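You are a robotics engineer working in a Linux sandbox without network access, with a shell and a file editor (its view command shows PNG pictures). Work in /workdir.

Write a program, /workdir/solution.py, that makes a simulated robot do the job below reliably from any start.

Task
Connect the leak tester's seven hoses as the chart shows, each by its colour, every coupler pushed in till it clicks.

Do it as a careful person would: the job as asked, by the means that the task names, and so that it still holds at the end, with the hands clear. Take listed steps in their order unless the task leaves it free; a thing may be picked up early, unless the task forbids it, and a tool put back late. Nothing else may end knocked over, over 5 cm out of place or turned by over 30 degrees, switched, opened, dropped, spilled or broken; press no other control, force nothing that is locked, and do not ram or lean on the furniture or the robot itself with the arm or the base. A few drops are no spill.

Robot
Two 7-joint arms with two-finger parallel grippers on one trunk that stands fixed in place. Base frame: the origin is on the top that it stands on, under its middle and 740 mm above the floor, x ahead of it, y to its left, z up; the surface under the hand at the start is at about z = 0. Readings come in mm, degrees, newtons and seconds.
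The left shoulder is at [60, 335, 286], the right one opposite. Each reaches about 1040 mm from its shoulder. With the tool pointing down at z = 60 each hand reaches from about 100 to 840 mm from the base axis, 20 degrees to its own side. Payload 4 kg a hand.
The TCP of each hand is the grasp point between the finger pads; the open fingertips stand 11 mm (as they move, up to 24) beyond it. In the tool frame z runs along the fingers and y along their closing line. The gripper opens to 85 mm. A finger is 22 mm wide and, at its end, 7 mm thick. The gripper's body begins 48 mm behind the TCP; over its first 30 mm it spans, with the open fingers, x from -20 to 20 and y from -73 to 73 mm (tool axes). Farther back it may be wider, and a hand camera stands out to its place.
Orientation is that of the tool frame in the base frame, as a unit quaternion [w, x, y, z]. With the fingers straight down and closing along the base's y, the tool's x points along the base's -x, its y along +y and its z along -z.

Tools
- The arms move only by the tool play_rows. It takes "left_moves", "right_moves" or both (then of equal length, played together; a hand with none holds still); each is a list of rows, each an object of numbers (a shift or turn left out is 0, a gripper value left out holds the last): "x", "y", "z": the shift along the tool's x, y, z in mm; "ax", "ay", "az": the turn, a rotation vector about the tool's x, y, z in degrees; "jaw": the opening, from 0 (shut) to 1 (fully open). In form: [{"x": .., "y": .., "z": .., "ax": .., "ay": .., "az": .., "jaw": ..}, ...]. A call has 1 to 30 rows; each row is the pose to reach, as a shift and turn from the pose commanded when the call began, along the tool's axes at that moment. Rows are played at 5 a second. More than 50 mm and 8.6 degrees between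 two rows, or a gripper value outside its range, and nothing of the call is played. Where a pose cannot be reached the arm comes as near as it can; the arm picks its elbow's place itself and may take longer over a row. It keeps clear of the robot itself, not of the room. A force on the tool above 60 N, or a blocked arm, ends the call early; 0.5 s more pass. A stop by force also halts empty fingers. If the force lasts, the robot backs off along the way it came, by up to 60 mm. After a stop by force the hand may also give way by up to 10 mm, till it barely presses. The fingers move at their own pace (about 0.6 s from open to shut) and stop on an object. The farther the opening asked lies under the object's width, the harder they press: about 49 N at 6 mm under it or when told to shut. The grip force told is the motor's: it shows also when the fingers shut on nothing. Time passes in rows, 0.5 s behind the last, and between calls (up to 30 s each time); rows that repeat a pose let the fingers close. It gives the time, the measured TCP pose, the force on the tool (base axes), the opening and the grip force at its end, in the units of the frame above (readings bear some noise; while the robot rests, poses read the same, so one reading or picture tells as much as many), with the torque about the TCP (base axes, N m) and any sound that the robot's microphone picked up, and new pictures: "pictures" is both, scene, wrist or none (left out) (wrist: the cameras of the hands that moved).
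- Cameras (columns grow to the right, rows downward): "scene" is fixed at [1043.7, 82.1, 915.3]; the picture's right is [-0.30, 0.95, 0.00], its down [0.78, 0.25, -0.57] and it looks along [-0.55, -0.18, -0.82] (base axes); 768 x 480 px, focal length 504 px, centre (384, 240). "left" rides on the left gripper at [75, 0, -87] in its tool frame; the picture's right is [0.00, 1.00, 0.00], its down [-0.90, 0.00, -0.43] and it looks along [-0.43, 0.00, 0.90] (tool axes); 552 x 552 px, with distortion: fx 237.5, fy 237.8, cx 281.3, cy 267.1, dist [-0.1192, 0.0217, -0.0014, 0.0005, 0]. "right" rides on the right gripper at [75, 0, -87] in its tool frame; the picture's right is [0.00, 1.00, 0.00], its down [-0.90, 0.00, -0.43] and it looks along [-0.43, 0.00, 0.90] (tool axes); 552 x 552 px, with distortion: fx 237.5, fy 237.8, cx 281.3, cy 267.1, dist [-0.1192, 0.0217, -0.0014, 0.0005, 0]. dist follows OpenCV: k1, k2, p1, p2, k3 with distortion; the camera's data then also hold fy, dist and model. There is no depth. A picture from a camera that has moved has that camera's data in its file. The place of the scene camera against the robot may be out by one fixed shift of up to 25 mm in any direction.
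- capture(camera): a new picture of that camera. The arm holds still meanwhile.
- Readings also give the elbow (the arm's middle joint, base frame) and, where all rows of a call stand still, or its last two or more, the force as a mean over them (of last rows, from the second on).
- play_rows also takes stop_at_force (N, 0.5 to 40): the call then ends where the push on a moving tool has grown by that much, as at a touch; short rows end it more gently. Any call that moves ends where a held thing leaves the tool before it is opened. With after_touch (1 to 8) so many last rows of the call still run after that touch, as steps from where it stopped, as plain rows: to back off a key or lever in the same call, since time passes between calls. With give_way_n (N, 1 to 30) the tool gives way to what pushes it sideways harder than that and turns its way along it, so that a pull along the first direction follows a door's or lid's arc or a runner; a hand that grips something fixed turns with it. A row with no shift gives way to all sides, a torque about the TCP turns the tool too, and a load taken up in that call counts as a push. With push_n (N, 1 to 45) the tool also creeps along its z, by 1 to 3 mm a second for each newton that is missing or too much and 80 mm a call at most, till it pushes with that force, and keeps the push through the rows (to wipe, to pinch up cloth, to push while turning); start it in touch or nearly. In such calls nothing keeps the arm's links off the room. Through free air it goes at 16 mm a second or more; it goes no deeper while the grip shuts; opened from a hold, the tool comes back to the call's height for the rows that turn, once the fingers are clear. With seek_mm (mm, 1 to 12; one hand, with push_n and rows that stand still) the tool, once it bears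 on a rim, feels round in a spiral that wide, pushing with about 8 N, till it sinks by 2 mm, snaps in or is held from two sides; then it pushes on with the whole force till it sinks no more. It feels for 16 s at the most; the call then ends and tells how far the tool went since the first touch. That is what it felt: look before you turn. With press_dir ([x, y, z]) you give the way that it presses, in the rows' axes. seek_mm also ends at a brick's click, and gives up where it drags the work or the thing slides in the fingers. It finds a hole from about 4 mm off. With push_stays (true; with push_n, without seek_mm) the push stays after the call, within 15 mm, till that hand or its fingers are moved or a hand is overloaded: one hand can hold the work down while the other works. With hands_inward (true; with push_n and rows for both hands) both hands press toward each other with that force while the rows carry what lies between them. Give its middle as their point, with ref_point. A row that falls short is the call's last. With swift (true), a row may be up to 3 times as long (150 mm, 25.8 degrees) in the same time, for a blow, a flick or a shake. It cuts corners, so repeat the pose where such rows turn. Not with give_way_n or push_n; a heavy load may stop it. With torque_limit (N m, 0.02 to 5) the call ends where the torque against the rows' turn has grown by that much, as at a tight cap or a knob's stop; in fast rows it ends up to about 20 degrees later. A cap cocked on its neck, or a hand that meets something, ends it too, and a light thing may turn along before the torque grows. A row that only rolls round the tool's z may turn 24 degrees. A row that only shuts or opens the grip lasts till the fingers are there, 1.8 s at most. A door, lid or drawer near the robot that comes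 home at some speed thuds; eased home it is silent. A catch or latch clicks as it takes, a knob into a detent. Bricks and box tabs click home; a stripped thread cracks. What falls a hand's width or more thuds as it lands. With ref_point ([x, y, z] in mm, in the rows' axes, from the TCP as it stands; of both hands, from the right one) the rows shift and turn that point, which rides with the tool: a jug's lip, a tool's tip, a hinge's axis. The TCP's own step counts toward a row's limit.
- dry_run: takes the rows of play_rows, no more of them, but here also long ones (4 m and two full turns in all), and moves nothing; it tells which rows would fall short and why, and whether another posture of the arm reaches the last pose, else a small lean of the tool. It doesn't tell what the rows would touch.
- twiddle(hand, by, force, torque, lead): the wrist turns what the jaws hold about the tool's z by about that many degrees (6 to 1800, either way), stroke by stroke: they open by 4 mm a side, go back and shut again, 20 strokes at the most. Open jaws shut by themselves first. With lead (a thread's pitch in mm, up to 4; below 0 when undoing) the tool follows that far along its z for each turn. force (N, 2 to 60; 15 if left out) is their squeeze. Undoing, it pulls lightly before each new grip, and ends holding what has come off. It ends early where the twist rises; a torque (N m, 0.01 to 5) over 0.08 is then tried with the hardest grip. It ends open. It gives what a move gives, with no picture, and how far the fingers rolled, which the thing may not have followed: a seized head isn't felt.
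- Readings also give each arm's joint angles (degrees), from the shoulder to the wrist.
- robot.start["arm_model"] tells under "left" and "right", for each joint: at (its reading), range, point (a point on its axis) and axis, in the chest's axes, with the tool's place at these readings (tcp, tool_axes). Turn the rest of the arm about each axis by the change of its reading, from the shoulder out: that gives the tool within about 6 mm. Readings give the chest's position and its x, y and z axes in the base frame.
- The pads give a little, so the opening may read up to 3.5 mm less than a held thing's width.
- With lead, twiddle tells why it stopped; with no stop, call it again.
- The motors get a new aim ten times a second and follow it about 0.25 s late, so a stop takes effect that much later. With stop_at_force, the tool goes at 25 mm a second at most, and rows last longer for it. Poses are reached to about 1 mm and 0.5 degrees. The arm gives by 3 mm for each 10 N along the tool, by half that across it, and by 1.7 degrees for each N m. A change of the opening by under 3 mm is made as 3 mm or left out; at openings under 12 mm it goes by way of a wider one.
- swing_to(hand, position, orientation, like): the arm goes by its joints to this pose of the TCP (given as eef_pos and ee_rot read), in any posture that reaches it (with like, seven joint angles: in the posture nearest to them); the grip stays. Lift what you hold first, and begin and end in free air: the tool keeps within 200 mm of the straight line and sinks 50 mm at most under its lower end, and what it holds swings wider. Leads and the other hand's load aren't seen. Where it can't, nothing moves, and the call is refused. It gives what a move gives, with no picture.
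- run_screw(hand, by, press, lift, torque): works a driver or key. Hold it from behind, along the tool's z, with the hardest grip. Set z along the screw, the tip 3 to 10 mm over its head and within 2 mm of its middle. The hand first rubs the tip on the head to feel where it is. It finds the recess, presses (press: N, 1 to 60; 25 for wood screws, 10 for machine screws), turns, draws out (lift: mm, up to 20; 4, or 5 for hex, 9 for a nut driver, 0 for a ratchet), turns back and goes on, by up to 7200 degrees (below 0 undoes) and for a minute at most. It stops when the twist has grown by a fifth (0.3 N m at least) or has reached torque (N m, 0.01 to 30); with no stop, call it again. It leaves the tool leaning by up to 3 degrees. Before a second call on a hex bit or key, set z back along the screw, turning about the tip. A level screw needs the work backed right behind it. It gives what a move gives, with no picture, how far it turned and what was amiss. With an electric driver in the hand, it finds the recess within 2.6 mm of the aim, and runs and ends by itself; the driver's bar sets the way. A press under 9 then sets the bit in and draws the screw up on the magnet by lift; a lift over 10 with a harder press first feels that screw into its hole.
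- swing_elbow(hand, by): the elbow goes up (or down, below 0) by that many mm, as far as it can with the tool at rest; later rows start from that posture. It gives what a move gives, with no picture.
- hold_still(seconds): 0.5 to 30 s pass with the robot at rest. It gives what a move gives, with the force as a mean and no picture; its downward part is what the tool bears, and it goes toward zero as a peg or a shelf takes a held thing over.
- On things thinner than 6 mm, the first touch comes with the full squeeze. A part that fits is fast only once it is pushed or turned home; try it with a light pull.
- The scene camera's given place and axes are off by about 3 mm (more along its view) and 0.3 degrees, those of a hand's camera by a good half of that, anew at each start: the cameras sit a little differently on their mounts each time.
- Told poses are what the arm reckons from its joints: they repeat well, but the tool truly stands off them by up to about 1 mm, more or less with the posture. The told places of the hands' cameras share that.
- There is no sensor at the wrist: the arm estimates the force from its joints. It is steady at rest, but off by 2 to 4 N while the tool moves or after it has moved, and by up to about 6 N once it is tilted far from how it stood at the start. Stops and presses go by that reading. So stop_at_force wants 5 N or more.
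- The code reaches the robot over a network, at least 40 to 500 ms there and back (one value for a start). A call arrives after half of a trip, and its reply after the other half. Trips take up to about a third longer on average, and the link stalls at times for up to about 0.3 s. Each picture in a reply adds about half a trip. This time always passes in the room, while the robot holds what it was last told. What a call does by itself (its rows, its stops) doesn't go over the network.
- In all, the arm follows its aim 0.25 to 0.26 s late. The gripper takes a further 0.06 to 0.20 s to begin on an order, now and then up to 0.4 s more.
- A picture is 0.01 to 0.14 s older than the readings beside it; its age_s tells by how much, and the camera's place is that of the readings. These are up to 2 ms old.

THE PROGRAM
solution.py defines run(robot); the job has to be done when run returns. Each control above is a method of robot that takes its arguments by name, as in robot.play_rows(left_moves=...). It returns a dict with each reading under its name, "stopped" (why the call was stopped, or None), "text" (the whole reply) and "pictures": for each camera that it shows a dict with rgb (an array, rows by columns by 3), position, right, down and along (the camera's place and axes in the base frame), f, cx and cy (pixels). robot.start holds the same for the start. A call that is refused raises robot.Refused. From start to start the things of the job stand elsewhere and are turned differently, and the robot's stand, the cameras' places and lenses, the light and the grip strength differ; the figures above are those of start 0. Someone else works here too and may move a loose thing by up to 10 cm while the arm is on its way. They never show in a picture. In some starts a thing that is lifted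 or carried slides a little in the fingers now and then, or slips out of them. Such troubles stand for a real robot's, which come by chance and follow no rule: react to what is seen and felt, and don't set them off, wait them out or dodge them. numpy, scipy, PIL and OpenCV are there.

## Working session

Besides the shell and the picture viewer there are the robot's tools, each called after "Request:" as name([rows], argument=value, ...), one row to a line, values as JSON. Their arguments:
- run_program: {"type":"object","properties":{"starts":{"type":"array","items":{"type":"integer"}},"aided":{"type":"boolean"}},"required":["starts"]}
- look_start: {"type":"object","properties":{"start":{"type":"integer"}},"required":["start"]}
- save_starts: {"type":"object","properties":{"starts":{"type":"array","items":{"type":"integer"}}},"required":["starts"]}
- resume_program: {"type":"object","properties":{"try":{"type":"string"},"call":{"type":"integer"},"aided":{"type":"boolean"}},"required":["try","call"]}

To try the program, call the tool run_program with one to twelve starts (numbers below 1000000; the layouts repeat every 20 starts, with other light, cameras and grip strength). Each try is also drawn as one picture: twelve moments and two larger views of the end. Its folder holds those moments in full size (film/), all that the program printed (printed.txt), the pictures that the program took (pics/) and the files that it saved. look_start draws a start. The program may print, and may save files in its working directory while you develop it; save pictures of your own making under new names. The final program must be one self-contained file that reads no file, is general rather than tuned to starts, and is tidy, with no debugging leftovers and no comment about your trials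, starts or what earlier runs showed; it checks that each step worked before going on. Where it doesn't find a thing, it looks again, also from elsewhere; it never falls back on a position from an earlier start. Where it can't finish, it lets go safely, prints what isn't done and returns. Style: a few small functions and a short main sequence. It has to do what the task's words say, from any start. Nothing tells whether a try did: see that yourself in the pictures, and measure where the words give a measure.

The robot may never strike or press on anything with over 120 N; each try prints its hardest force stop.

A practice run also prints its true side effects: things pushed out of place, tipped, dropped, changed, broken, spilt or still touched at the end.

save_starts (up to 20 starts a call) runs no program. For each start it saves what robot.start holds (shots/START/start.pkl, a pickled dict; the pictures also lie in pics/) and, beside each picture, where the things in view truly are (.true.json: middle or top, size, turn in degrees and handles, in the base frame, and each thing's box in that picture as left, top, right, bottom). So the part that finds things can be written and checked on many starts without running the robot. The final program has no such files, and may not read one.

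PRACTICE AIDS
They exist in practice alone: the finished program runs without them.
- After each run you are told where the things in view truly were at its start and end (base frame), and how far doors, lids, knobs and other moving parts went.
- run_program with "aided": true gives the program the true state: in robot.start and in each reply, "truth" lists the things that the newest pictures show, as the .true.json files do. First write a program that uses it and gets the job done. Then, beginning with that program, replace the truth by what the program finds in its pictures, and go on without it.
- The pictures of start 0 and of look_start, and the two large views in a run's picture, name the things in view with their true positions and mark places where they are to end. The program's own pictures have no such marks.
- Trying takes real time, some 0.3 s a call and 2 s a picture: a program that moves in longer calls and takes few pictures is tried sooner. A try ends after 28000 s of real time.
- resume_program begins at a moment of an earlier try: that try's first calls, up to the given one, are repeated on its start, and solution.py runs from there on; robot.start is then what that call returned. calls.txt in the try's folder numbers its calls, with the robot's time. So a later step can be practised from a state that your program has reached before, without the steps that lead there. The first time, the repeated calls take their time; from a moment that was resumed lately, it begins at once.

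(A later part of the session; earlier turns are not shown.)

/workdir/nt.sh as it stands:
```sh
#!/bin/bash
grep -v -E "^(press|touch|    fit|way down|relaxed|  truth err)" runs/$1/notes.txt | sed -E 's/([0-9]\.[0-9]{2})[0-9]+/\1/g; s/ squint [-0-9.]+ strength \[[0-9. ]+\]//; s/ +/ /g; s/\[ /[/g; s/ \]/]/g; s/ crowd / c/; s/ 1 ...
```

```bash
cd /workdir && ls && cat build.sh && wc -l src/*.py && ./nt.sh 024_start33 v | tail -60
```

```text
__pycache__
benches.pkl
build.sh
caps.py
det.py
detcmp.py
dev.py
ed.py
fake.py
head.py
kin.py
layouts.pkl
lib.py
mkres.py
mont.py
nt.sh
old
p1.py
p2.py
p3.py
p4.py
p5.py
p6.py
p7.py
p8.py
pics
pr.py
q1.py
q2.py
q3.py
r1.py
r2.py
r3.py
r4.py
runs
s1.py
sb.sh
sc.py
shots
snap.py
solution.py
src
st.py
start0
surveys.pkl
surveys.py
t1.py
t2.py
t3.py
t4.py
t5.py
t6.py
t7.py
t8.py
t9.py
v
z1.py
z2.py
z3.py
z4.py
z5.py
#!/bin/bash
cd /workdir; cat src/a_base.py src/b_see.py src/c_arm.py src/d_job.py > solution.py; for x in "$@"; do cat src/$x.py >> solution.py; done; python -m py_compile solution.py && wc -l solution.py
   96 src/a_base.py
  209 src/b_see.py
  242 src/c_arm.py
  543 src/d_job.py
   43 src/x_exp.py
   46 src/x_log.py
   21 src/x_resume.py
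   21 src/x_survey.py
 1221 total
== green 0|[2,6] [83 270 8]y80|[8,12] [83 269 8]y80|p 6 r [14.2 2.5] [0 0 10 0] c0|p 6 Sr [3.2 0.8] [0 0 10 0] c0|[14] hover [1.2 -3.] 0 0.74|shut [0.9 -0.3 -0.6] 15.6|draw 25 0 [0. 0.]|haul 120 330 0 320 0 0.4|HAULED|!! the coupler has not clicked yet
== green 1|[51,55] [172 307 8]y41 [134 338 8]y145|p 6 r [18.6 3.9] [0 -4 10 0] c1|p 8 r [13.4 3.6] [0 4 15 0] c0|[57] hover [-3.5 -4.2] 0 0.49|shut [-0.2 -0.2 -0.2] 15.6|draw 25 0 [0. 0.]|[71] port [-3. -2.] 1.16|lay down 105 438 0 2.7|!! the coupler bears on the rim
== green 2|[94,98] [164 318 8]y59 [74 408 8]y83|p 6 r [17.6 3.3] [0 0 15 0] c0|p 8 r [15.3 5.6] [0 0 10 0] c0|p 8 Sr [6.1 4.] [-25 0 0 1] c0|shut [-0. -0. -0.3] 3.4|lay down 90 438 0 3.7|!! the coupler regrip
== green 3|[112,116] [168 310 8]y41 [63 427 8]y21|p 6 r [21.9 3.9] [0 -4 25 0] c0|p 8 r [14.5 5.2] [0 0 10 0] c0|[118] hover [-0.2 -0.5] 1 0.76|shut [-0.2 0. -0.2] 15.6|draw 25 0 [0. 0.]|[128] port [-2.6 -2.1] 1.14|PLUGGED 8
== green 0|[145,149] [164 315 8]y66|p 6 r [15.3 1.8] [0 0 10 0] c0|[151] hover [-2.8 0.3] 2 0.69|shut [0.5 0.3 -0.2] 16.7|draw 25 0 [0. 0.]|[164] port [-3.3 -2.] 1.25|PLUGGED 6|not connected: []|
```

```bash
cd /workdir && cat src/a_base.py src/b_see.py
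```

```text
"""Connects the leak tester's seven hoses.

Lengths are in mm, angles in degrees, poses are 4 x 4 matrices in the base frame.
Bench frame: origin on the table under the first port, x out of the tester's face, y along the ports, z up.
Coupler frame: origin on its axis where the sleeve is gripped, x toward the hose.
"""
from collections import Counter, namedtuple
from functools import partial

import cv2
import numpy as np
from numpy.linalg import inv, norm
from scipy.ndimage import maximum_filter, percentile_filter
from scipy.spatial.transform import Rotation

X, Y, Z = np.eye(3)

# The tester, in the bench frame.
PORTS = np.array([(0, y, 50) for y in (0, 58, 116, 168, 220, 278, 330, 382, 440, 492, 550, 602, 660, 712)], float)
MODULES = {"blue": (90, 246), "green": (414, 518), "orange": (524, 628)}
FIXTURES = np.array([[(-70, -26, 0), (0, 738, 100)],        # body
                     [(-70, -26, 0), (-22, 738, 138)],      # fittings on top
                     [(-48, 35, 0), (-27, 81, 153)],        # gauge
                     [(-175, 50, 0), (-155, 662, 392)]])    # chart

# The chart: the two ports of each hose.
CHART = {"blue": (0, 2), "white": (1, 3), "black": (4, 5), "green": (6, 8),
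         "orange": (7, 10), "yellow": (9, 12), "red": (11, 13)}

AXIS_HEIGHT, NOSE, NIPPLE = 8, 37, 12     # of a coupler: axis over the table, tip ahead of the grip, travel till home
FINGERTIP, OPENING, HOVER, STANDOFF = 23.5, 30, 90, 22


class Setback(Exception):
    """A step did not work; the job goes on from a new look."""


# ---------------------------------------------------------------- geometry

def unit(v):
    return v / norm(v, axis=-1, keepdims=True)


def grid(*axes):
    """All combinations of the given values, one per row."""
    return np.stack(np.meshgrid(*axes, indexing="ij"), -1).reshape(-1, len(axes)).astype(float)


def pose(position=(0, 0, 0), rotation=np.eye(3)):
    position = np.asarray(position, float)
    result = np.tile(np.eye(4), np.broadcast_shapes(position.shape[:-1], rotation.shape[:-2]) + (1, 1))
    result[..., :3, :3], result[..., :3, 3] = rotation, position
    return result


def shift(axis, length):
    return pose(np.multiply.outer(length, axis))


def turn(axis, angle):
    cross = np.cross(np.eye(3), axis)
    angle = np.radians(angle)[..., None, None]
    return pose(rotation=np.eye(3) + np.sin(angle) * cross + (1 - np.cos(angle)) * cross @ cross)


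def apply(frame, points):
    return points @ frame[..., :3, :3].swapaxes(-1, -2) + frame[..., None, :3, 3]


def leaning(twist, roll, pitch):
    """The tool pointing down in a frame, its camera on the +x side, then leant over and twisted."""
    return turn(Z, twist) @ turn(X, roll) @ turn(Y, pitch) @ turn(X, 180)


def heading(frame):
    return np.degrees(np.arctan2(frame[..., 1, 0], frame[..., 0, 0]))


def level(frame, height):
    """The frame laid flat at this height."""
    return pose(np.r_[frame[:2, 3], height]) @ turn(Z, heading(frame))


def as_row(change):
    return np.r_[change[:3, 3], Rotation.from_matrix(change[:3, :3]).as_rotvec(degrees=True)]


def as_pose(rows):
    return pose(rows[..., :3], Rotation.from_rotvec(rows[..., 3:], degrees=True).as_matrix())


def box_gaps(points, boxes):
    """How far each point is from the nearest of these boxes."""
    return np.min([norm(np.maximum(low - points, points - high).clip(0), axis=-1) for low, high in boxes], 0)



# ---------------------------------------------------------------- seeing

class View:
    """A picture with its camera."""

    def __init__(self, picture):
        self.rgb = picture["rgb"].astype(np.float32)
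        self.pose = pose(picture["position"], np.c_[picture["right"], picture["down"], picture["along"]])
        self.focal = np.array([picture["f"], picture.get("fy", picture["f"])])
        self.centre = np.array([picture["cx"], picture["cy"]])
        self.dist = np.array(picture.get("dist", np.zeros(5)), float)

    def pixels(self, points):
        local = apply(inv(self.pose), points)
        x, y = np.moveaxis(local[..., :2] / local[..., 2:].clip(1), -1, 0).clip(-2, 2)
        k1, k2, p1, p2, k3 = self.dist
        r2 = x * x + y * y
        gain = 1 + r2 * (k1 + r2 * (k2 + r2 * k3))
        bent = [x * gain + 2 * p1 * x * y + p2 * (r2 + 2 * x * x), y * gain + 2 * p2 * x * y + p1 * (r2 + 2 * y * y)]
        return (np.stack(bent, -1) * self.focal + self.centre).astype(np.float32)

    def sample(self, image, points):
        """The image's values at a 2-D array of points; 0 outside the picture."""
        return cv2.remap(image, self.pixels(points), None, cv2.INTER_LINEAR)


def module_colours(view):
    """How blue, green and orange each pixel is."""
    red, green, blue = np.moveaxis(cv2.GaussianBlur(view.rgb, (0, 0), 1), 2, 0)
    excess = [10 * np.minimum(blue - red, 1.5 * (blue - green)), 16 * np.minimum(green - red, 4 * (green - blue)),
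              8 * np.minimum(red - blue, 1.6 * (red - green))]
    return (np.stack(excess, -1) / (red + green + blue + 40)[..., None] - .6).clip(0, 1)


def find_bench(views, guess=None):
    """The bench frame that lays the tester's coloured modules over the pictures, and how well it does."""
    points = np.array([(x, y, z) for y in np.arange(40, 700, 18.) for x, z in ((0, 20), (0, 80), (-12, 100), (-58, 100), (25, 0))])
    inside = [(low < points[:, 1]) & (points[:, 1] < high) & (points[:, 0] <= 0) for low, high in MODULES.values()]
    weights, images = np.where(inside, 1, -.15).T, [module_colours(view) for view in views]

    def best(frames):
        scores = sum((view.sample(image, apply(frames, points)) * weights).sum((1, 2)) for view, image in zip(views, images))
        return frames[scores.argmax()], scores.max()

    middle = shift(Y, PORTS[:, 1].mean())
    if guess is None:
        places = pose(grid(range(200, 800, 25), range(-350, 350, 25), [0]))
        guess = max((best(places @ turn(Z, yaw) @ inv(middle)) for yaw in range(-120, 121, 6)), key=lambda b: b[1])[0]
    for size in (8, 4, 2, 1):
        x, y, yaw = size * grid(*[range(-3, 4)] * 3).T
        guess, score = best(guess @ middle @ shift(X, x) @ shift(Y, y) @ turn(Z, yaw / 5) @ inv(middle))
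    return guess, score


def climb(score, frame, steps, rounds=3):
    """The frame near this one with the highest score; steps are along x, y, z, then about x, y, z."""
    moves = grid(*[(-step, 0, step) if step else [0] for step in steps])
    for scale in np.repeat(.5 ** np.arange(rounds), 2):
        frames = frame @ as_pose(scale * moves)
        scores = score(frames)
        frame = frames[scores.argmax()]
    return frame, scores.max()


HUES = {"red": (352, 15), "orange": (18, 9), "yellow": (45, 17), "green": (139, 30), "blue": (221, 25)}


def ramp(value, low, high):
    return ((value - low) / (high - low)).clip(0, 1)


class HandView(View):
    """A hand camera's picture, sorted into the hoses' colours. The fingers and the plugged couplers count as unseen."""

    def __init__(self, picture, bench, plugged):
        super().__init__(picture)
        right, down = np.meshgrid(*((np.arange(size) - centre) / focal
                                    for size, centre, focal in zip(self.rgb.shape[1::-1], self.centre, self.focal)))
        self.seen = np.float32(down < np.where(np.abs(right) < .1, .42, .08))
        table = apply(bench, grid(range(20, 280, 10), range(-150, 860, 10), [0]))[None]
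        grey = np.median(self.sample(self.rgb, table)[self.sample(self.seen, table) > .9], 0)
        balanced = cv2.GaussianBlur(self.rgb / grey, (0, 0), .6)
        hue, vivid, value = np.moveaxis(cv2.cvtColor(balanced, cv2.COLOR_RGB2HSV), 2, 0)
        self.light = light = balanced.mean(2)
        around = cv2.resize(percentile_filter(light[2::4, 2::4], 70, 29), light.shape[::-1])
        headroom = (252 / grey.mean() / around - 1).clip(.05, .3)
        coloured = ramp(vivid, .2, .45) * ramp(value, .1, .25)
        self.maps = {name: coloured * ramp(np.abs((hue - middle + 180) % 360 - 180), width + 2, width - 2)
                     for name, (middle, width) in HUES.items()}
        self.maps["white"] = (1 - coloured) * ramp((light / around - 1) / headroom, .15, .6)
        self.maps["black"] = (1 - coloured) * ramp(light / around, .55, .38)
        glint = cv2.morphologyEx(light, cv2.MORPH_TOPHAT, np.ones((7, 7))) / around
        self.maps["steel"] = cv2.dilate((1 - coloured) * ramp(glint, .1, .2), np.ones((5, 5)))
        covered = np.zeros(light.shape, np.float32)
        for port in plugged:
            outline = self.pixels(apply(bench, PORTS[port] + grid((0, 33), (-9, 9), (-6, 6))))
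            cv2.fillConvexPoly(covered, cv2.convexHull(outline.astype(np.int32)), 1)
        hoses = {name: cv2.morphologyEx(self.maps[name], cv2.MORPH_TOPHAT, np.ones((13, 13))) * self.seen
                 for name in CHART if name not in ("yellow", "black")}
        self.hidden = {colour: np.max([covered] + [hoses[name] for name in hoses if name != colour], 0) for colour in CHART}
        self.ahead = {name: image * self.seen * (1 - covered) for name, image in self.maps.items()}


def occupied(views, points, *apart_from):
    """How surely something is at each point: all the pictures show the same colour there."""
    return np.max([np.min([view.sample(view.ahead[name], points) for view in views], 0)
                   for name in views[0].maps if name not in apart_from], 0)


def match(views, colour, frames, step=2):
    """How well a coupler of this colour at each frame explains the pictures, up to 1; parts of it may be hidden."""
    along, across = grid(np.arange(-33 + step / 2, 23, step), np.arange(-12 + step / 2, 12, step)).T
    radius = np.interp(along, [-25.1, -25, 7, 7.1, 15], [0, 8, 8, 4.5, 3])
    height = np.sqrt((radius ** 2 - across ** 2).clip(0))
    sleeve, nut, unlike = (height > 0) & (along > -13), (height > 0) & (along < -13), colour != "yellow"
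    own = np.where(sleeve, 1, np.where(nut, -.5 * unlike, -.6)) / sleeve.sum()
    brass = np.where(nut, 1, np.where(sleeve, -.5 * unlike, -.6 * (along < -10))) / nut.sum()
    origin, axis, shown, visible = frames[:, None, :3, 3], frames[:, None, :3, 0], 0, 0
    for view in views:
        side = unit(np.cross(view.pose[:3, 3] - origin, axis))
        points = origin + along[:, None] * axis + across[:, None] * side + height[:, None] * np.cross(axis, side)
        shown += np.array([view.sample(view.ahead[colour], points) @ own, view.sample(view.ahead["yellow"], points) @ brass])
        visible += 1 - np.array([own, brass]).clip(0) @ view.sample(view.hidden[colour], points).T
    return (shown.clip(0) / visible.clip(.65 * len(views))).prod(0) ** (.5 if unlike else 1)


def fit_coupler(views, colour, frame):
    """The best frame near this one and its score; flat on the table, unless the pictures say otherwise."""
    score = partial(match, views, colour)
    free, free_score = climb(score, frame, (2, 2, 4, 0, 8, 6))
    flat, flat_score = climb(score, level(free, AXIS_HEIGHT), (1, 1, 0, 0, 0, 3))
    return (flat, flat_score) if flat_score > .9 * free_score or free[2, 3] < AXIS_HEIGHT else (free, free_score)


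def follow_hose(views, colour, frame):
    """The coupler's frame, then level frames along its hose, every 15 mm; and how clearly the hose shows at each."""
    bend, rise = grid(range(-32, 33, 4), (-6, -3, 0, 3, 6, 10)).T
    frames, clarity = [frame @ shift(X, 15)], []
    for _ in range(7):
        last = level(frames[-1], frames[-1][2, 3])
        tries = last @ turn(Z, bend) @ shift(X, 15) @ shift(Z, rise.clip(3 - last[2, 3]))
        points = last[:3, 3] + (tries - last)[:, None, :3, 3] * np.linspace(.3, 1.6, 9)[:, None]
        shown = np.array([view.sample(cv2.blur(view.maps[colour], (3, 3)), points) for view in views])
        hidden = [view.sample(view.hidden[colour], points) for view in views]
        agreed = .7 * np.minimum(shown.max(0), (shown + hidden).min(0)) + .3 * shown.mean(0)
        scores = agreed.mean(1) - (bend / 70) ** 2 - ((rise + 2) / 36) ** 2
        frames.append(tries[scores.argmax()])
        clarity.append(scores.max())
    return np.array([frame] + frames[1:]), np.array(clarity)


def likely_frames(views, bench, colour):
    """Level frames, headed every way, at the spots where the pictures show a blob of this colour next to brass."""
    axes = range(10, 310, 4), range(-200, 920, 4), range(8, 80, 6)
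    spots, blobs = apply(bench, grid(*axes)).reshape(len(axes[0]), -1, 3), []
    for view in views:
        own, brass = view.ahead[colour], cv2.blur(view.maps["yellow"], (7, 7))
        blob = (cv2.blur(own, (9, 9)) - .7 * cv2.blur(own, (31, 31))) * cv2.dilate(brass, np.ones((29, 29)))
        blobs.append(view.sample(blob, spots).reshape(*map(len, axes)))
    blobs = np.sort(blobs, 0)[:2].mean(0)
    peaks = np.argsort(-blobs * (blobs == maximum_filter(blobs, (3, 3, 1))), axis=None)[:80]
    return (pose(spots.reshape(-1, 3)[peaks])[:, None] @ turn(Z, np.arange(0, 360, 15.)) @ shift(X, 3)).reshape(-1, 4, 4)


def find_couplers(views, bench, colour):
    """The frames of this colour's loose couplers, the surest first."""
    frames = likely_frames(views, bench, colour)
    scores, fits = match(views, colour, frames, 4), []
    for _ in range(6):
        first = frames[scores.argmax()]
        scores[(norm((frames - first)[:, :2, 3], axis=1) < 15) & (frames[:, :3, 0] @ first[:3, 0] > 0)] = 0
        frame, score = fit_coupler(views, colour, first)
        local, clarity = inv(bench) @ frame, follow_hose(views, colour, frame)[1][:4].mean()
        possible = local[0, 3] + 20 * local[0, 0] > 15 and (local[2, 3] < 25 or local[0, 0] > .7 or local[0, 3] > 60)
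        at_port = norm(local[:3, 3] - PORTS[list(CHART[colour])] - (30, 0, 0), axis=1).min() < 15
        note_fit(local, score, clarity, possible)
        if possible and score + clarity / 4 > (.5 if at_port else .63):
            fits.append((score * (1 + clarity) * (4 + local[0, 0]), frame))
    found = []
    for _, frame in sorted(fits, key=lambda fit: -fit[0]):
        if all(norm((frame - other)[:2] @ (-9, 0, 0, 1)) > 14 for other in found):
            found.append(frame)
    return found


def off_centre(view, frame):
    """How far to the side the camera shows the middle between the fingers that hold a coupler at this frame."""
    points = apply(frame, grid(np.arange(-12, 18, .25), np.arange(-20, 20.1, .25), [5])).reshape(-1, 161, 3)
    patch = cv2.GaussianBlur(view.sample(view.rgb, points), (0, 0), 2)
    edges = norm(np.gradient(np.sqrt(patch + 10), axis=1), axis=2)
    edges = edges.clip(0, np.percentile(edges, 92))
    edges -= edges.mean()
    strips = {fold / 4: edges[:, 20 + fold:141 + fold] for fold in range(-20, 21)}
    return max(strips, key=lambda fold: (strips[fold] * strips[fold][:, ::-1]).sum())


def find_port(view, frame):
    """The frame of the port near this one, from its dark hole in a brass ring, and how clearly that shows."""
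    radius, angle = grid((1, 2.2, 4.4, 5.8, 6.4), np.radians(range(0, 360, 20))).T
    points = np.c_[0 * angle, radius * np.cos(angle), radius * np.sin(angle)]

    def ring(tries):
        brass, light = (view.sample(image, apply(tries, points)) for image in (view.maps["yellow"], view.light))
        rim, hole = light[:, radius > 4].mean(1), light[:, radius < 3].mean(1)
        return brass[:, radius > 5].mean(1) - brass[:, radius < 5].mean(1) + (rim - hole) / (rim + hole + .1)

    tries = frame @ pose(grid(range(-13, 14), range(-9, 10), [0]))
    return climb(ring, tries[ring(tries).argmax()], (.5, .5, 0, 0, 0, 0))
```

```bash
cd /workdir && cat src/c_arm.py src/x_log.py
```

```text
# ---------------------------------------------------------------- moving

UPPER_ARM, FOREARM, HAND, LINK_RADIUS = 420.8, 314.4, 309.5, 54
SWIVELS, MARGINS = np.arange(-60, 61, 7.5), np.array([2, 2, 2, 2, 2, 2, 15])
TORQUES = np.array([39, 39, 39, 39, 9, 9, 9]) * 1000
HAND_BALLS = np.array([(0, 0, -100, 42), (0, 0, -150, 42), (0, 0, -200, 44), (0, 0, -255, 46), (80, 0, -97, 32),
                       (55, 0, -155, 32), (-36, 0, -92, 19), (-36, 0, -110, 19), (0, 48, -58, 22),
                       (0, -48, -58, 22), (0, 30, -25, 18), (0, -30, -25, 18)], float)


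class Arm:
    """One arm: its kinematics, the room around it and its moves."""

    def __init__(self, cell, name):
        self.cell, self.name = cell, name
        model = cell.reading["arm_model"][name]
        chest = pose(cell.reading["chest position"], np.array(cell.reading["chest axes"]).T)
        self.zero, self.limits = np.array(model["at"]), np.array(model["range"])
        self.points = apply(chest, np.array(model["point"]))
        self.axes = unit(np.array(model["axis"]) @ chest[:3, :3].T)
        self.tool = chest @ pose(model["tcp"], np.array(model["tool_axes"]).T)
        self.shoulder, self.sense = np.r_[self.points[0, :2], self.points[1, 2]], -np.sign(self.axes[0, 2])
        self.aim, self.parked, self.squints = self.pose(), False, []

    def read(self, key):
        return np.array(self.cell.reading[f"{self.name}_{key}"], float)

    def pose(self):
        return pose(self.read("eef_pos"), Rotation.from_quat(np.roll(self.read("ee_rot"), -1)).as_matrix())

    def held_width(self):
        """The width of what the fingers grip, or 0."""
        return float(self.read("opening")) if self.read("finger_force") > 15 and self.read("opening") > 2 else 0

    def forward(self, joints):
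        """Joint points, joint axes and tool pose for each row of joint angles."""
        moved, points, axes = np.eye(4)[None].repeat(len(joints), 0), [], []
        for point, axis, angle in zip(self.points, self.axes, (joints - self.zero).T):
            points.append(moved[:, :3, :3] @ point + moved[:, :3, 3])
            axes.append(moved[:, :3, :3] @ axis)
            moved = moved @ pose(point) @ turn(axis, angle) @ pose(-point)
        return np.stack(points, 1), np.stack(axes, 1), moved @ self.tool

    def inverse(self, tools, swivels):
        """Joint angles for tool poses with the elbow swung so far from upright, and whether they reach them."""
        line = tools[:, :3, 3] - HAND * tools[:, :3, 2] - self.shoulder
        span = norm(line, axis=1, keepdims=True)
        length, line, swivels = span.clip(200, 730), line / span, np.radians(swivels)[:, None]
        along, up = (UPPER_ARM ** 2 - FOREARM ** 2 + length ** 2) / (2 * length), unit(Z - line[:, 2:] * line)
        side = np.cos(swivels) * up + np.sin(swivels) * np.cross(line, up)
        elbow = along * line + np.sqrt(UPPER_ARM ** 2 - along ** 2) * side
        frame, joints = np.eye(4), []
        for link in (elbow, length * line - elbow, tools[:, :3, 2]):
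            x, y, z = (link[:, None] @ frame[..., :3, :3])[:, 0].T
            spin, bend = np.degrees([np.arctan2(y, x), np.arctan2(np.hypot(x, y), z)])
            frame = frame @ turn(Z, spin) @ turn(Y, bend)
            joints += [self.sense * spin, bend]
        x, y, _ = (tools[:, None, :3, 0] @ frame[:, :3, :3])[:, 0].T
        joints = np.c_[-joints[0], np.stack(joints[1:], 1), self.sense * np.degrees(np.arctan2(-y, -x))]
        for _ in range(2):
            points, axes, got = self.forward(joints)
            slope = np.concatenate([np.cross(axes, got[:, None, :3, 3] - points) / HAND, axes], 2)
            error = np.c_[(tools - got)[:, :3, 3] / HAND, np.cross(got[:, :3, :3], tools[:, :3, :3], axis=1).sum(2) / 2]
            step = np.linalg.solve(slope.swapaxes(1, 2) @ slope + 1e-3 * np.eye(6), error[..., None])
            joints = joints + np.degrees(slope @ step)[..., 0]
        within = ((joints > self.limits[:, 0] + MARGINS) & (joints < self.limits[:, 1] - MARGINS)).all(1)
        return joints, within & (span == length)[:, 0]

    def balls(self, joints):
        """Balls that enclose the arm and its hand, for each row of joint angles, and the tool poses."""
        points, axes, tools = self.forward(joints)
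        links = [points[:, k] + part * (points[:, k + 2] - points[:, k]) + side * self.sense * axes[:, k + 2]
                 for k, sides in ((1, (0, 50)), (3, (-22, 22))) for part in np.linspace(.25, 1, 6) for side in sides]
        centres = np.concatenate([np.stack(links, 1), apply(tools, HAND_BALLS[:, :3])], 1)
        return centres, np.r_[[LINK_RADIUS] * len(links), HAND_BALLS[:, 3]], tools

    def room(self, joints, floor=None):
        """The least gap to the tester, the table and the robot; with a floor, also the fingertips' gap to it."""
        centres, radii, tools = self.balls(joints)
        local = apply(inv(self.cell.bench), centres)
        boxes = [*FIXTURES, *(PORTS[port] + [(0, -4, -4), (56, 4, 4)] for port in self.cell.plugged)]
        gaps = [box_gaps(local, boxes), local[..., 2], norm(centres[..., :2], axis=-1) - 45]
        for arm in self.cell.arms:
            column = np.c_[np.tile(arm.shoulder[:2], (centres[..., 0].size, 1)), centres[..., 2].clip(0, 290).ravel()]
            gap = norm(centres - column.reshape(centres.shape), axis=-1) - 65
            gap[:, :12] += 500 * (arm is self)
            gaps.append(gap)
        tips = apply(inv(self.cell.bench) @ tools, grid([0], [0] if floor is None else (-35, 0, 35), [12]))
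        gap = np.minimum((np.min(gaps, 0) - radii).min(1), box_gaps(tips, FIXTURES).min(1) - 13)
        if floor is not None:
            gap = np.min([gap, box_gaps(tips, FIXTURES[-1:]).min(1) - 40, tips[:, 1, 2] - floor], 0)
            others, sizes, _ = self.other.balls(self.other.read("joint angles")[None])
            apart = norm(centres[:, :, None] - others[0, ::2], axis=-1) - radii[:, None] - sizes[::2]
            gap = np.minimum(gap, apart.min((1, 2)) - 40)
        return gap

    @property
    def other(self):
        return next(arm for arm in self.cell.arms if arm is not self)

    def strength(self, joints):
        """How hard the joints let the fingers push toward the tester."""
        points, axes, tools = self.forward(joints)
        levers = np.cross(axes, apply(tools, 17 * Z[None]) - points) @ self.cell.bench[:3, 0]
        return (TORQUES / np.abs(levers).clip(1)).min(1)

    def posture(self, tools, push=0):
        """For each sequence of tool poses: the cost of the best posture that serves it, and its first joint angles."""
        shape = (len(tools), len(SWIVELS), tools.shape[1])
        swivels = np.broadcast_to(SWIVELS[:, None], shape).ravel()
        joints, reached = self.inverse(np.broadcast_to(tools[:, None], shape + (4, 4)).reshape(-1, 4, 4), swivels)
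        gap = np.full(len(joints), -1.)
        gap[reached] = self.room(joints[reached])
        cost = np.where(gap > 0, 6 * np.exp(-gap / 8), np.inf) + (swivels / 45) ** 2
        cost += np.exp((12 - joints[:, [3, 5]]).clip(max=30) / 6).sum(1) + (np.abs(joints[:, [4, 6]]) / 140).sum(1) ** 2
        cost = cost.reshape(shape).max(2)
        cost[np.abs(np.diff(joints.reshape(shape + (7,)), axis=2)).max((2, 3), initial=0) > 170] = np.inf
        if push:
            cost += push * ((50 - self.strength(joints[shape[2] - 1::shape[2]])).clip(0) / 4).reshape(cost.shape) ** 2
        return cost.min(1), joints.reshape(shape + (7,))[np.arange(len(tools)), cost.argmin(1), 0]

    def route(self, goal, floor):
        """Joint-space corners of a clear way from the present posture to the goal."""
        start, random = self.read("joint angles"), self.cell.random
        needed = min(12, self.room(np.array([start, goal]), floor).min() - 3)
        if self.room(np.linspace(start, goal, 40), floor).min() > needed:
            return np.array([start, goal])
        best, spread = np.linspace(start, goal, 4), np.array([0, 1, 1, 0])[:, None] * (10 + np.abs(goal - start) / 6)
        for attempt in range(20):
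            ways = (best + spread * random.normal(size=(80, 4, 7)) * random.uniform(0, 1.5, (80, 1, 1)))
            ways = np.r_[best[None], ways.clip(*self.limits.T)]
            steps = np.linspace(ways[:, :-1], ways[:, 1:], 14, axis=2)
            lack = (needed - self.room(steps.reshape(-1, 7), floor)).clip(0).reshape(len(ways), -1)
            pick = (10 * lack.sum(1) + norm(np.diff(ways, axis=1), axis=2).sum(1)).argmin()
            best = ways[pick]
            if attempt >= 3 and not lack[pick].any():
                return best
        raise Setback(f"no clear way for the {self.name} arm")

    def swing(self, tool, like=None):
        """One swing to a tool pose, in the posture nearest to these joint angles or to the present ones."""
        orientation = np.roll(Rotation.from_matrix(tool[:3, :3]).as_quat(), 1)
        like = self.read("joint angles") if like is None else like
        stopped = self.cell.call("swing_to", hand=self.name, position=tool[:3, 3].tolist(),
                                 orientation=orientation.tolist(), like=like.tolist())["stopped"]
        self.aim = self.pose() if stopped else tool
        if stopped:
            raise Setback(f"the {self.name} arm was stopped: {stopped}")

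    def travel(self, goal, floor=70, tool=None):
        """Goes by a clear way to these joint angles, or to a tool pose close to them."""
        corners = self.route(goal, floor)
        stops = np.array([stop for a, b in zip(corners, corners[1:])
                          for stop in np.linspace(a, b, 2 + int(np.abs(b - a)[:6].max() / 60))[1:]])
        tools = self.forward(stops)[2]
        tools[-1] = tools[-1] if tool is None else tool
        for aim, stop in zip(tools, stops):
            self.swing(aim, stop)

    def joints_for(self, tools, push):
        cost, joints = self.posture(np.array([tools]), push)
        if np.isinf(cost[0]):
            raise Setback(f"out of the {self.name} arm's reach")
        return joints[0]

    def go(self, *tools, push=0):
        """Goes to the first tool pose, in a posture that also serves the others."""
        goal = self.joints_for(tools, push)
        self.other.park()
        self.parked = False
        self.travel(goal, tool=tools[0])

    def carry(self, *tools, push=0):
        """Takes a held thing straight to the first tool pose, in a posture that also serves the others."""
        aim, start = self.aim, self.read("joint angles")
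        change, swing = as_row(inv(aim) @ tools[0]), self.joints_for(tools, push) - start
        if np.abs(swing).max() > 170:
            raise Setback("the hand would have to turn over")
        for part in np.linspace(0, 1, 2 + int(max(norm(change[:3]) / 25, np.abs(swing).max() / 20)))[1:]:
            self.swing(aim @ as_pose(part * change), start + part * swing)
            if norm(self.read("contact_force")) > 13:
                raise Setback("the hose is caught")

    def park(self):
        """Folds the arm up over its own shoulder."""
        if not self.parked:
            self.travel(np.array([-20, -5, 0, 72, 0, 100, self.read("joint angles")[6]]))
            self.parked = True

    def play(self, steps, opening=None, **options):
        """Plays rows of shifts and turns; tells whether they ran without a stop."""
        rows = [dict(zip(("x", "y", "z", "ax", "ay", "az"), step)) for step in np.array(steps, float).tolist()]
        if opening is not None:
            rows[0]["jaw"] = opening / 85
        stopped = self.cell.call("play_rows", **{f"{self.name}_moves": rows}, **options)["stopped"]
        if stopped or "push_n" in options:
            self.aim = self.pose()
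        return not stopped

    def slide(self, tool, step=25, **options):
        """Moves in a straight line; tells whether it got there without a stop."""
        change, self.aim = as_row(inv(self.aim) @ tool), tool
        count = min(30, 1 + int(max(norm(change[:3]) / step, norm(change[3:]) / 6)))
        return self.play(np.linspace(0, change, count + 1)[1:], **options)

    def jaws(self, opening):
        self.play([[]], opening)

    def look(self):
        """A picture, its camera set straight by what it has shown of the fingers so far."""
        view = HandView(self.cell.call("capture", camera=self.name)["pictures"][self.name], self.cell.bench, self.cell.plugged)
        view.pose = view.pose @ shift(X, np.median(self.squints or [0]))
        return view


class Cell:
    """The robot, its latest reading, where the bench stands and which ports are plugged."""

    def __init__(self, robot):
        self.robot, self.reading, self.bench = robot, robot.start, np.eye(4)
        self.plugged, self.doubted, self.clicks, self.random = set(), set(), 0, np.random.default_rng(0)
        self.arms = [Arm(self, name) for name in ("left", "right")]

    def mouth(self, port):
        return self.bench @ pose(PORTS[port])

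    def unfinished(self):
        return [colour for colour, ports in CHART.items() if not self.plugged.issuperset(ports)]

    def call(self, control, **arguments):
        """Works a control and listens: a snap is a coupler going home, a pop puts all plugged ones in doubt."""
        try:
            reply = getattr(self.robot, control)(**arguments)
        except self.robot.Refused as refusal:
            raise Setback(str(refusal)) from None
        self.reading = {**self.reading, **reply}
        heard = " ".join(line for line in reply["text"].splitlines() if line.startswith("heard"))
        self.clicks += "snap" in heard
        if "pop" in heard:
            self.doubted |= self.plugged
        return self.reading

import pickle,time,os
np.set_printoptions(precision=1,suppress=True,linewidth=200)
NOTES=open('notes.txt','w')
_print=print
def print(*a,file=None,**k):
    k['flush']=True
    if file is None and isinstance(a[0],(Setback,str)) and not str(a[0]).startswith(('[','  truth')): _print(*a,**k)
    _print(*a,file=file or NOTES,**k)
def note(*a): _print(*[str(x).replace('array','') for x in a],file=NOTES,flush=True)
def yaw_of(f): return np.degrees(np.arctan2(f[1,0],f[0,0]))
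def tool_angles(h): return Rotation.from_matrix((h@turn(X,180))[:3,:3]).as_euler('ZXY',degrees=True).round()
def force_in(arm): return arm.read('contact_force')@arm.cell.bench[:3,:3]
ATTEMPTS=50
def state(arm,frame,hold):
    e=inv(frame)@arm.pose()@inv(hold)
    return 'depth %.1f'%(NOSE-e[0,3]),e[1:3,3],Rotation.from_matrix(e[:3,:3]).as_rotvec(degrees=True).round().astype(int)+0,'F',force_in(arm).round().astype(int),*[l[:60] for l in arm.cell.reading['text'].split('\n') if l.startswith(('heard','stopped'))]
def note_found(cell,colour,found):
    B=inv(cell.bench)
    note('found',*[f"{(B@f)[:3,3].round().astype(int)}y{yaw_of(B@f):.0f}"+(f"t{np.degrees(np.arcsin(f[2,0])):.0f}" if abs(f[2,0])>.01 else '') for f in found])
def note_truth(arm,colour,f):
    T=[t for t in arm.cell.reading.get('truth') or [] if t['name']==colour+' coupler']
    if T:
        t=min(T,key=lambda t:norm(t['centre']-f[:3,3]));g=pose(t['centre'])@turn(Z,t['yaw']-90)@shift(X,11);e=inv(g)@f
        print('  truth err',e[:3,3],round(yaw_of(e)),'tilt',t.get('tilt'),'z',t['centre'][2])
_call=Cell.call
LOG=[];CALLS=open('log.txt','w') if __name__!='solution' or 1 else None
def _logged(self,c,**k):
    try: r=_call(self,c,**k)
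    except Setback as e:
        print(len(LOG),'REFUSED',c,e,file=CALLS,flush=True);raise
    LOG.append((c,k,{a:b for a,b in r.items() if a not in('pictures','arm_model')},self.bench))
    n=k.get('hand') or k.get('camera') or [a for a in k if a.endswith('moves')][0][:-6]
    if n=='scene': return r
    extra=[l for l in r['text'].split('\n') if not l.startswith(('left_','right_','time','chest','right j','left j','stops so far'))]
    print(len(LOG),c[:5],n[0],r['time'],apply(inv(self.bench),np.array([r[n+'_eef_pos']]))[0],np.round(r[n+'_joint angles']).astype(int),np.array(r[n+'_contact_force'])@self.bench[:3,:3],r[n+'_opening'],(r['stopped'] or '')[:70],[e for e in extra if not e.startswith('stopped')] if c!='capture' else '',file=CALLS,flush=True)
    if c=='capture':
        pickle.dump(dict(pic=r['pictures'][n],bench=self.bench,truth=r.get('truth'),tool=[a for a in self.arms if a.name==n][0].pose()),open('cap%03d.pkl'%len(LOG),'wb'))
        print('[%d]'%len(LOG),end=' ')
    return r
Cell.call=_logged

def note_fit(*a): pass

def note_scene(arm): pass
def note_first(): return Counter()
```

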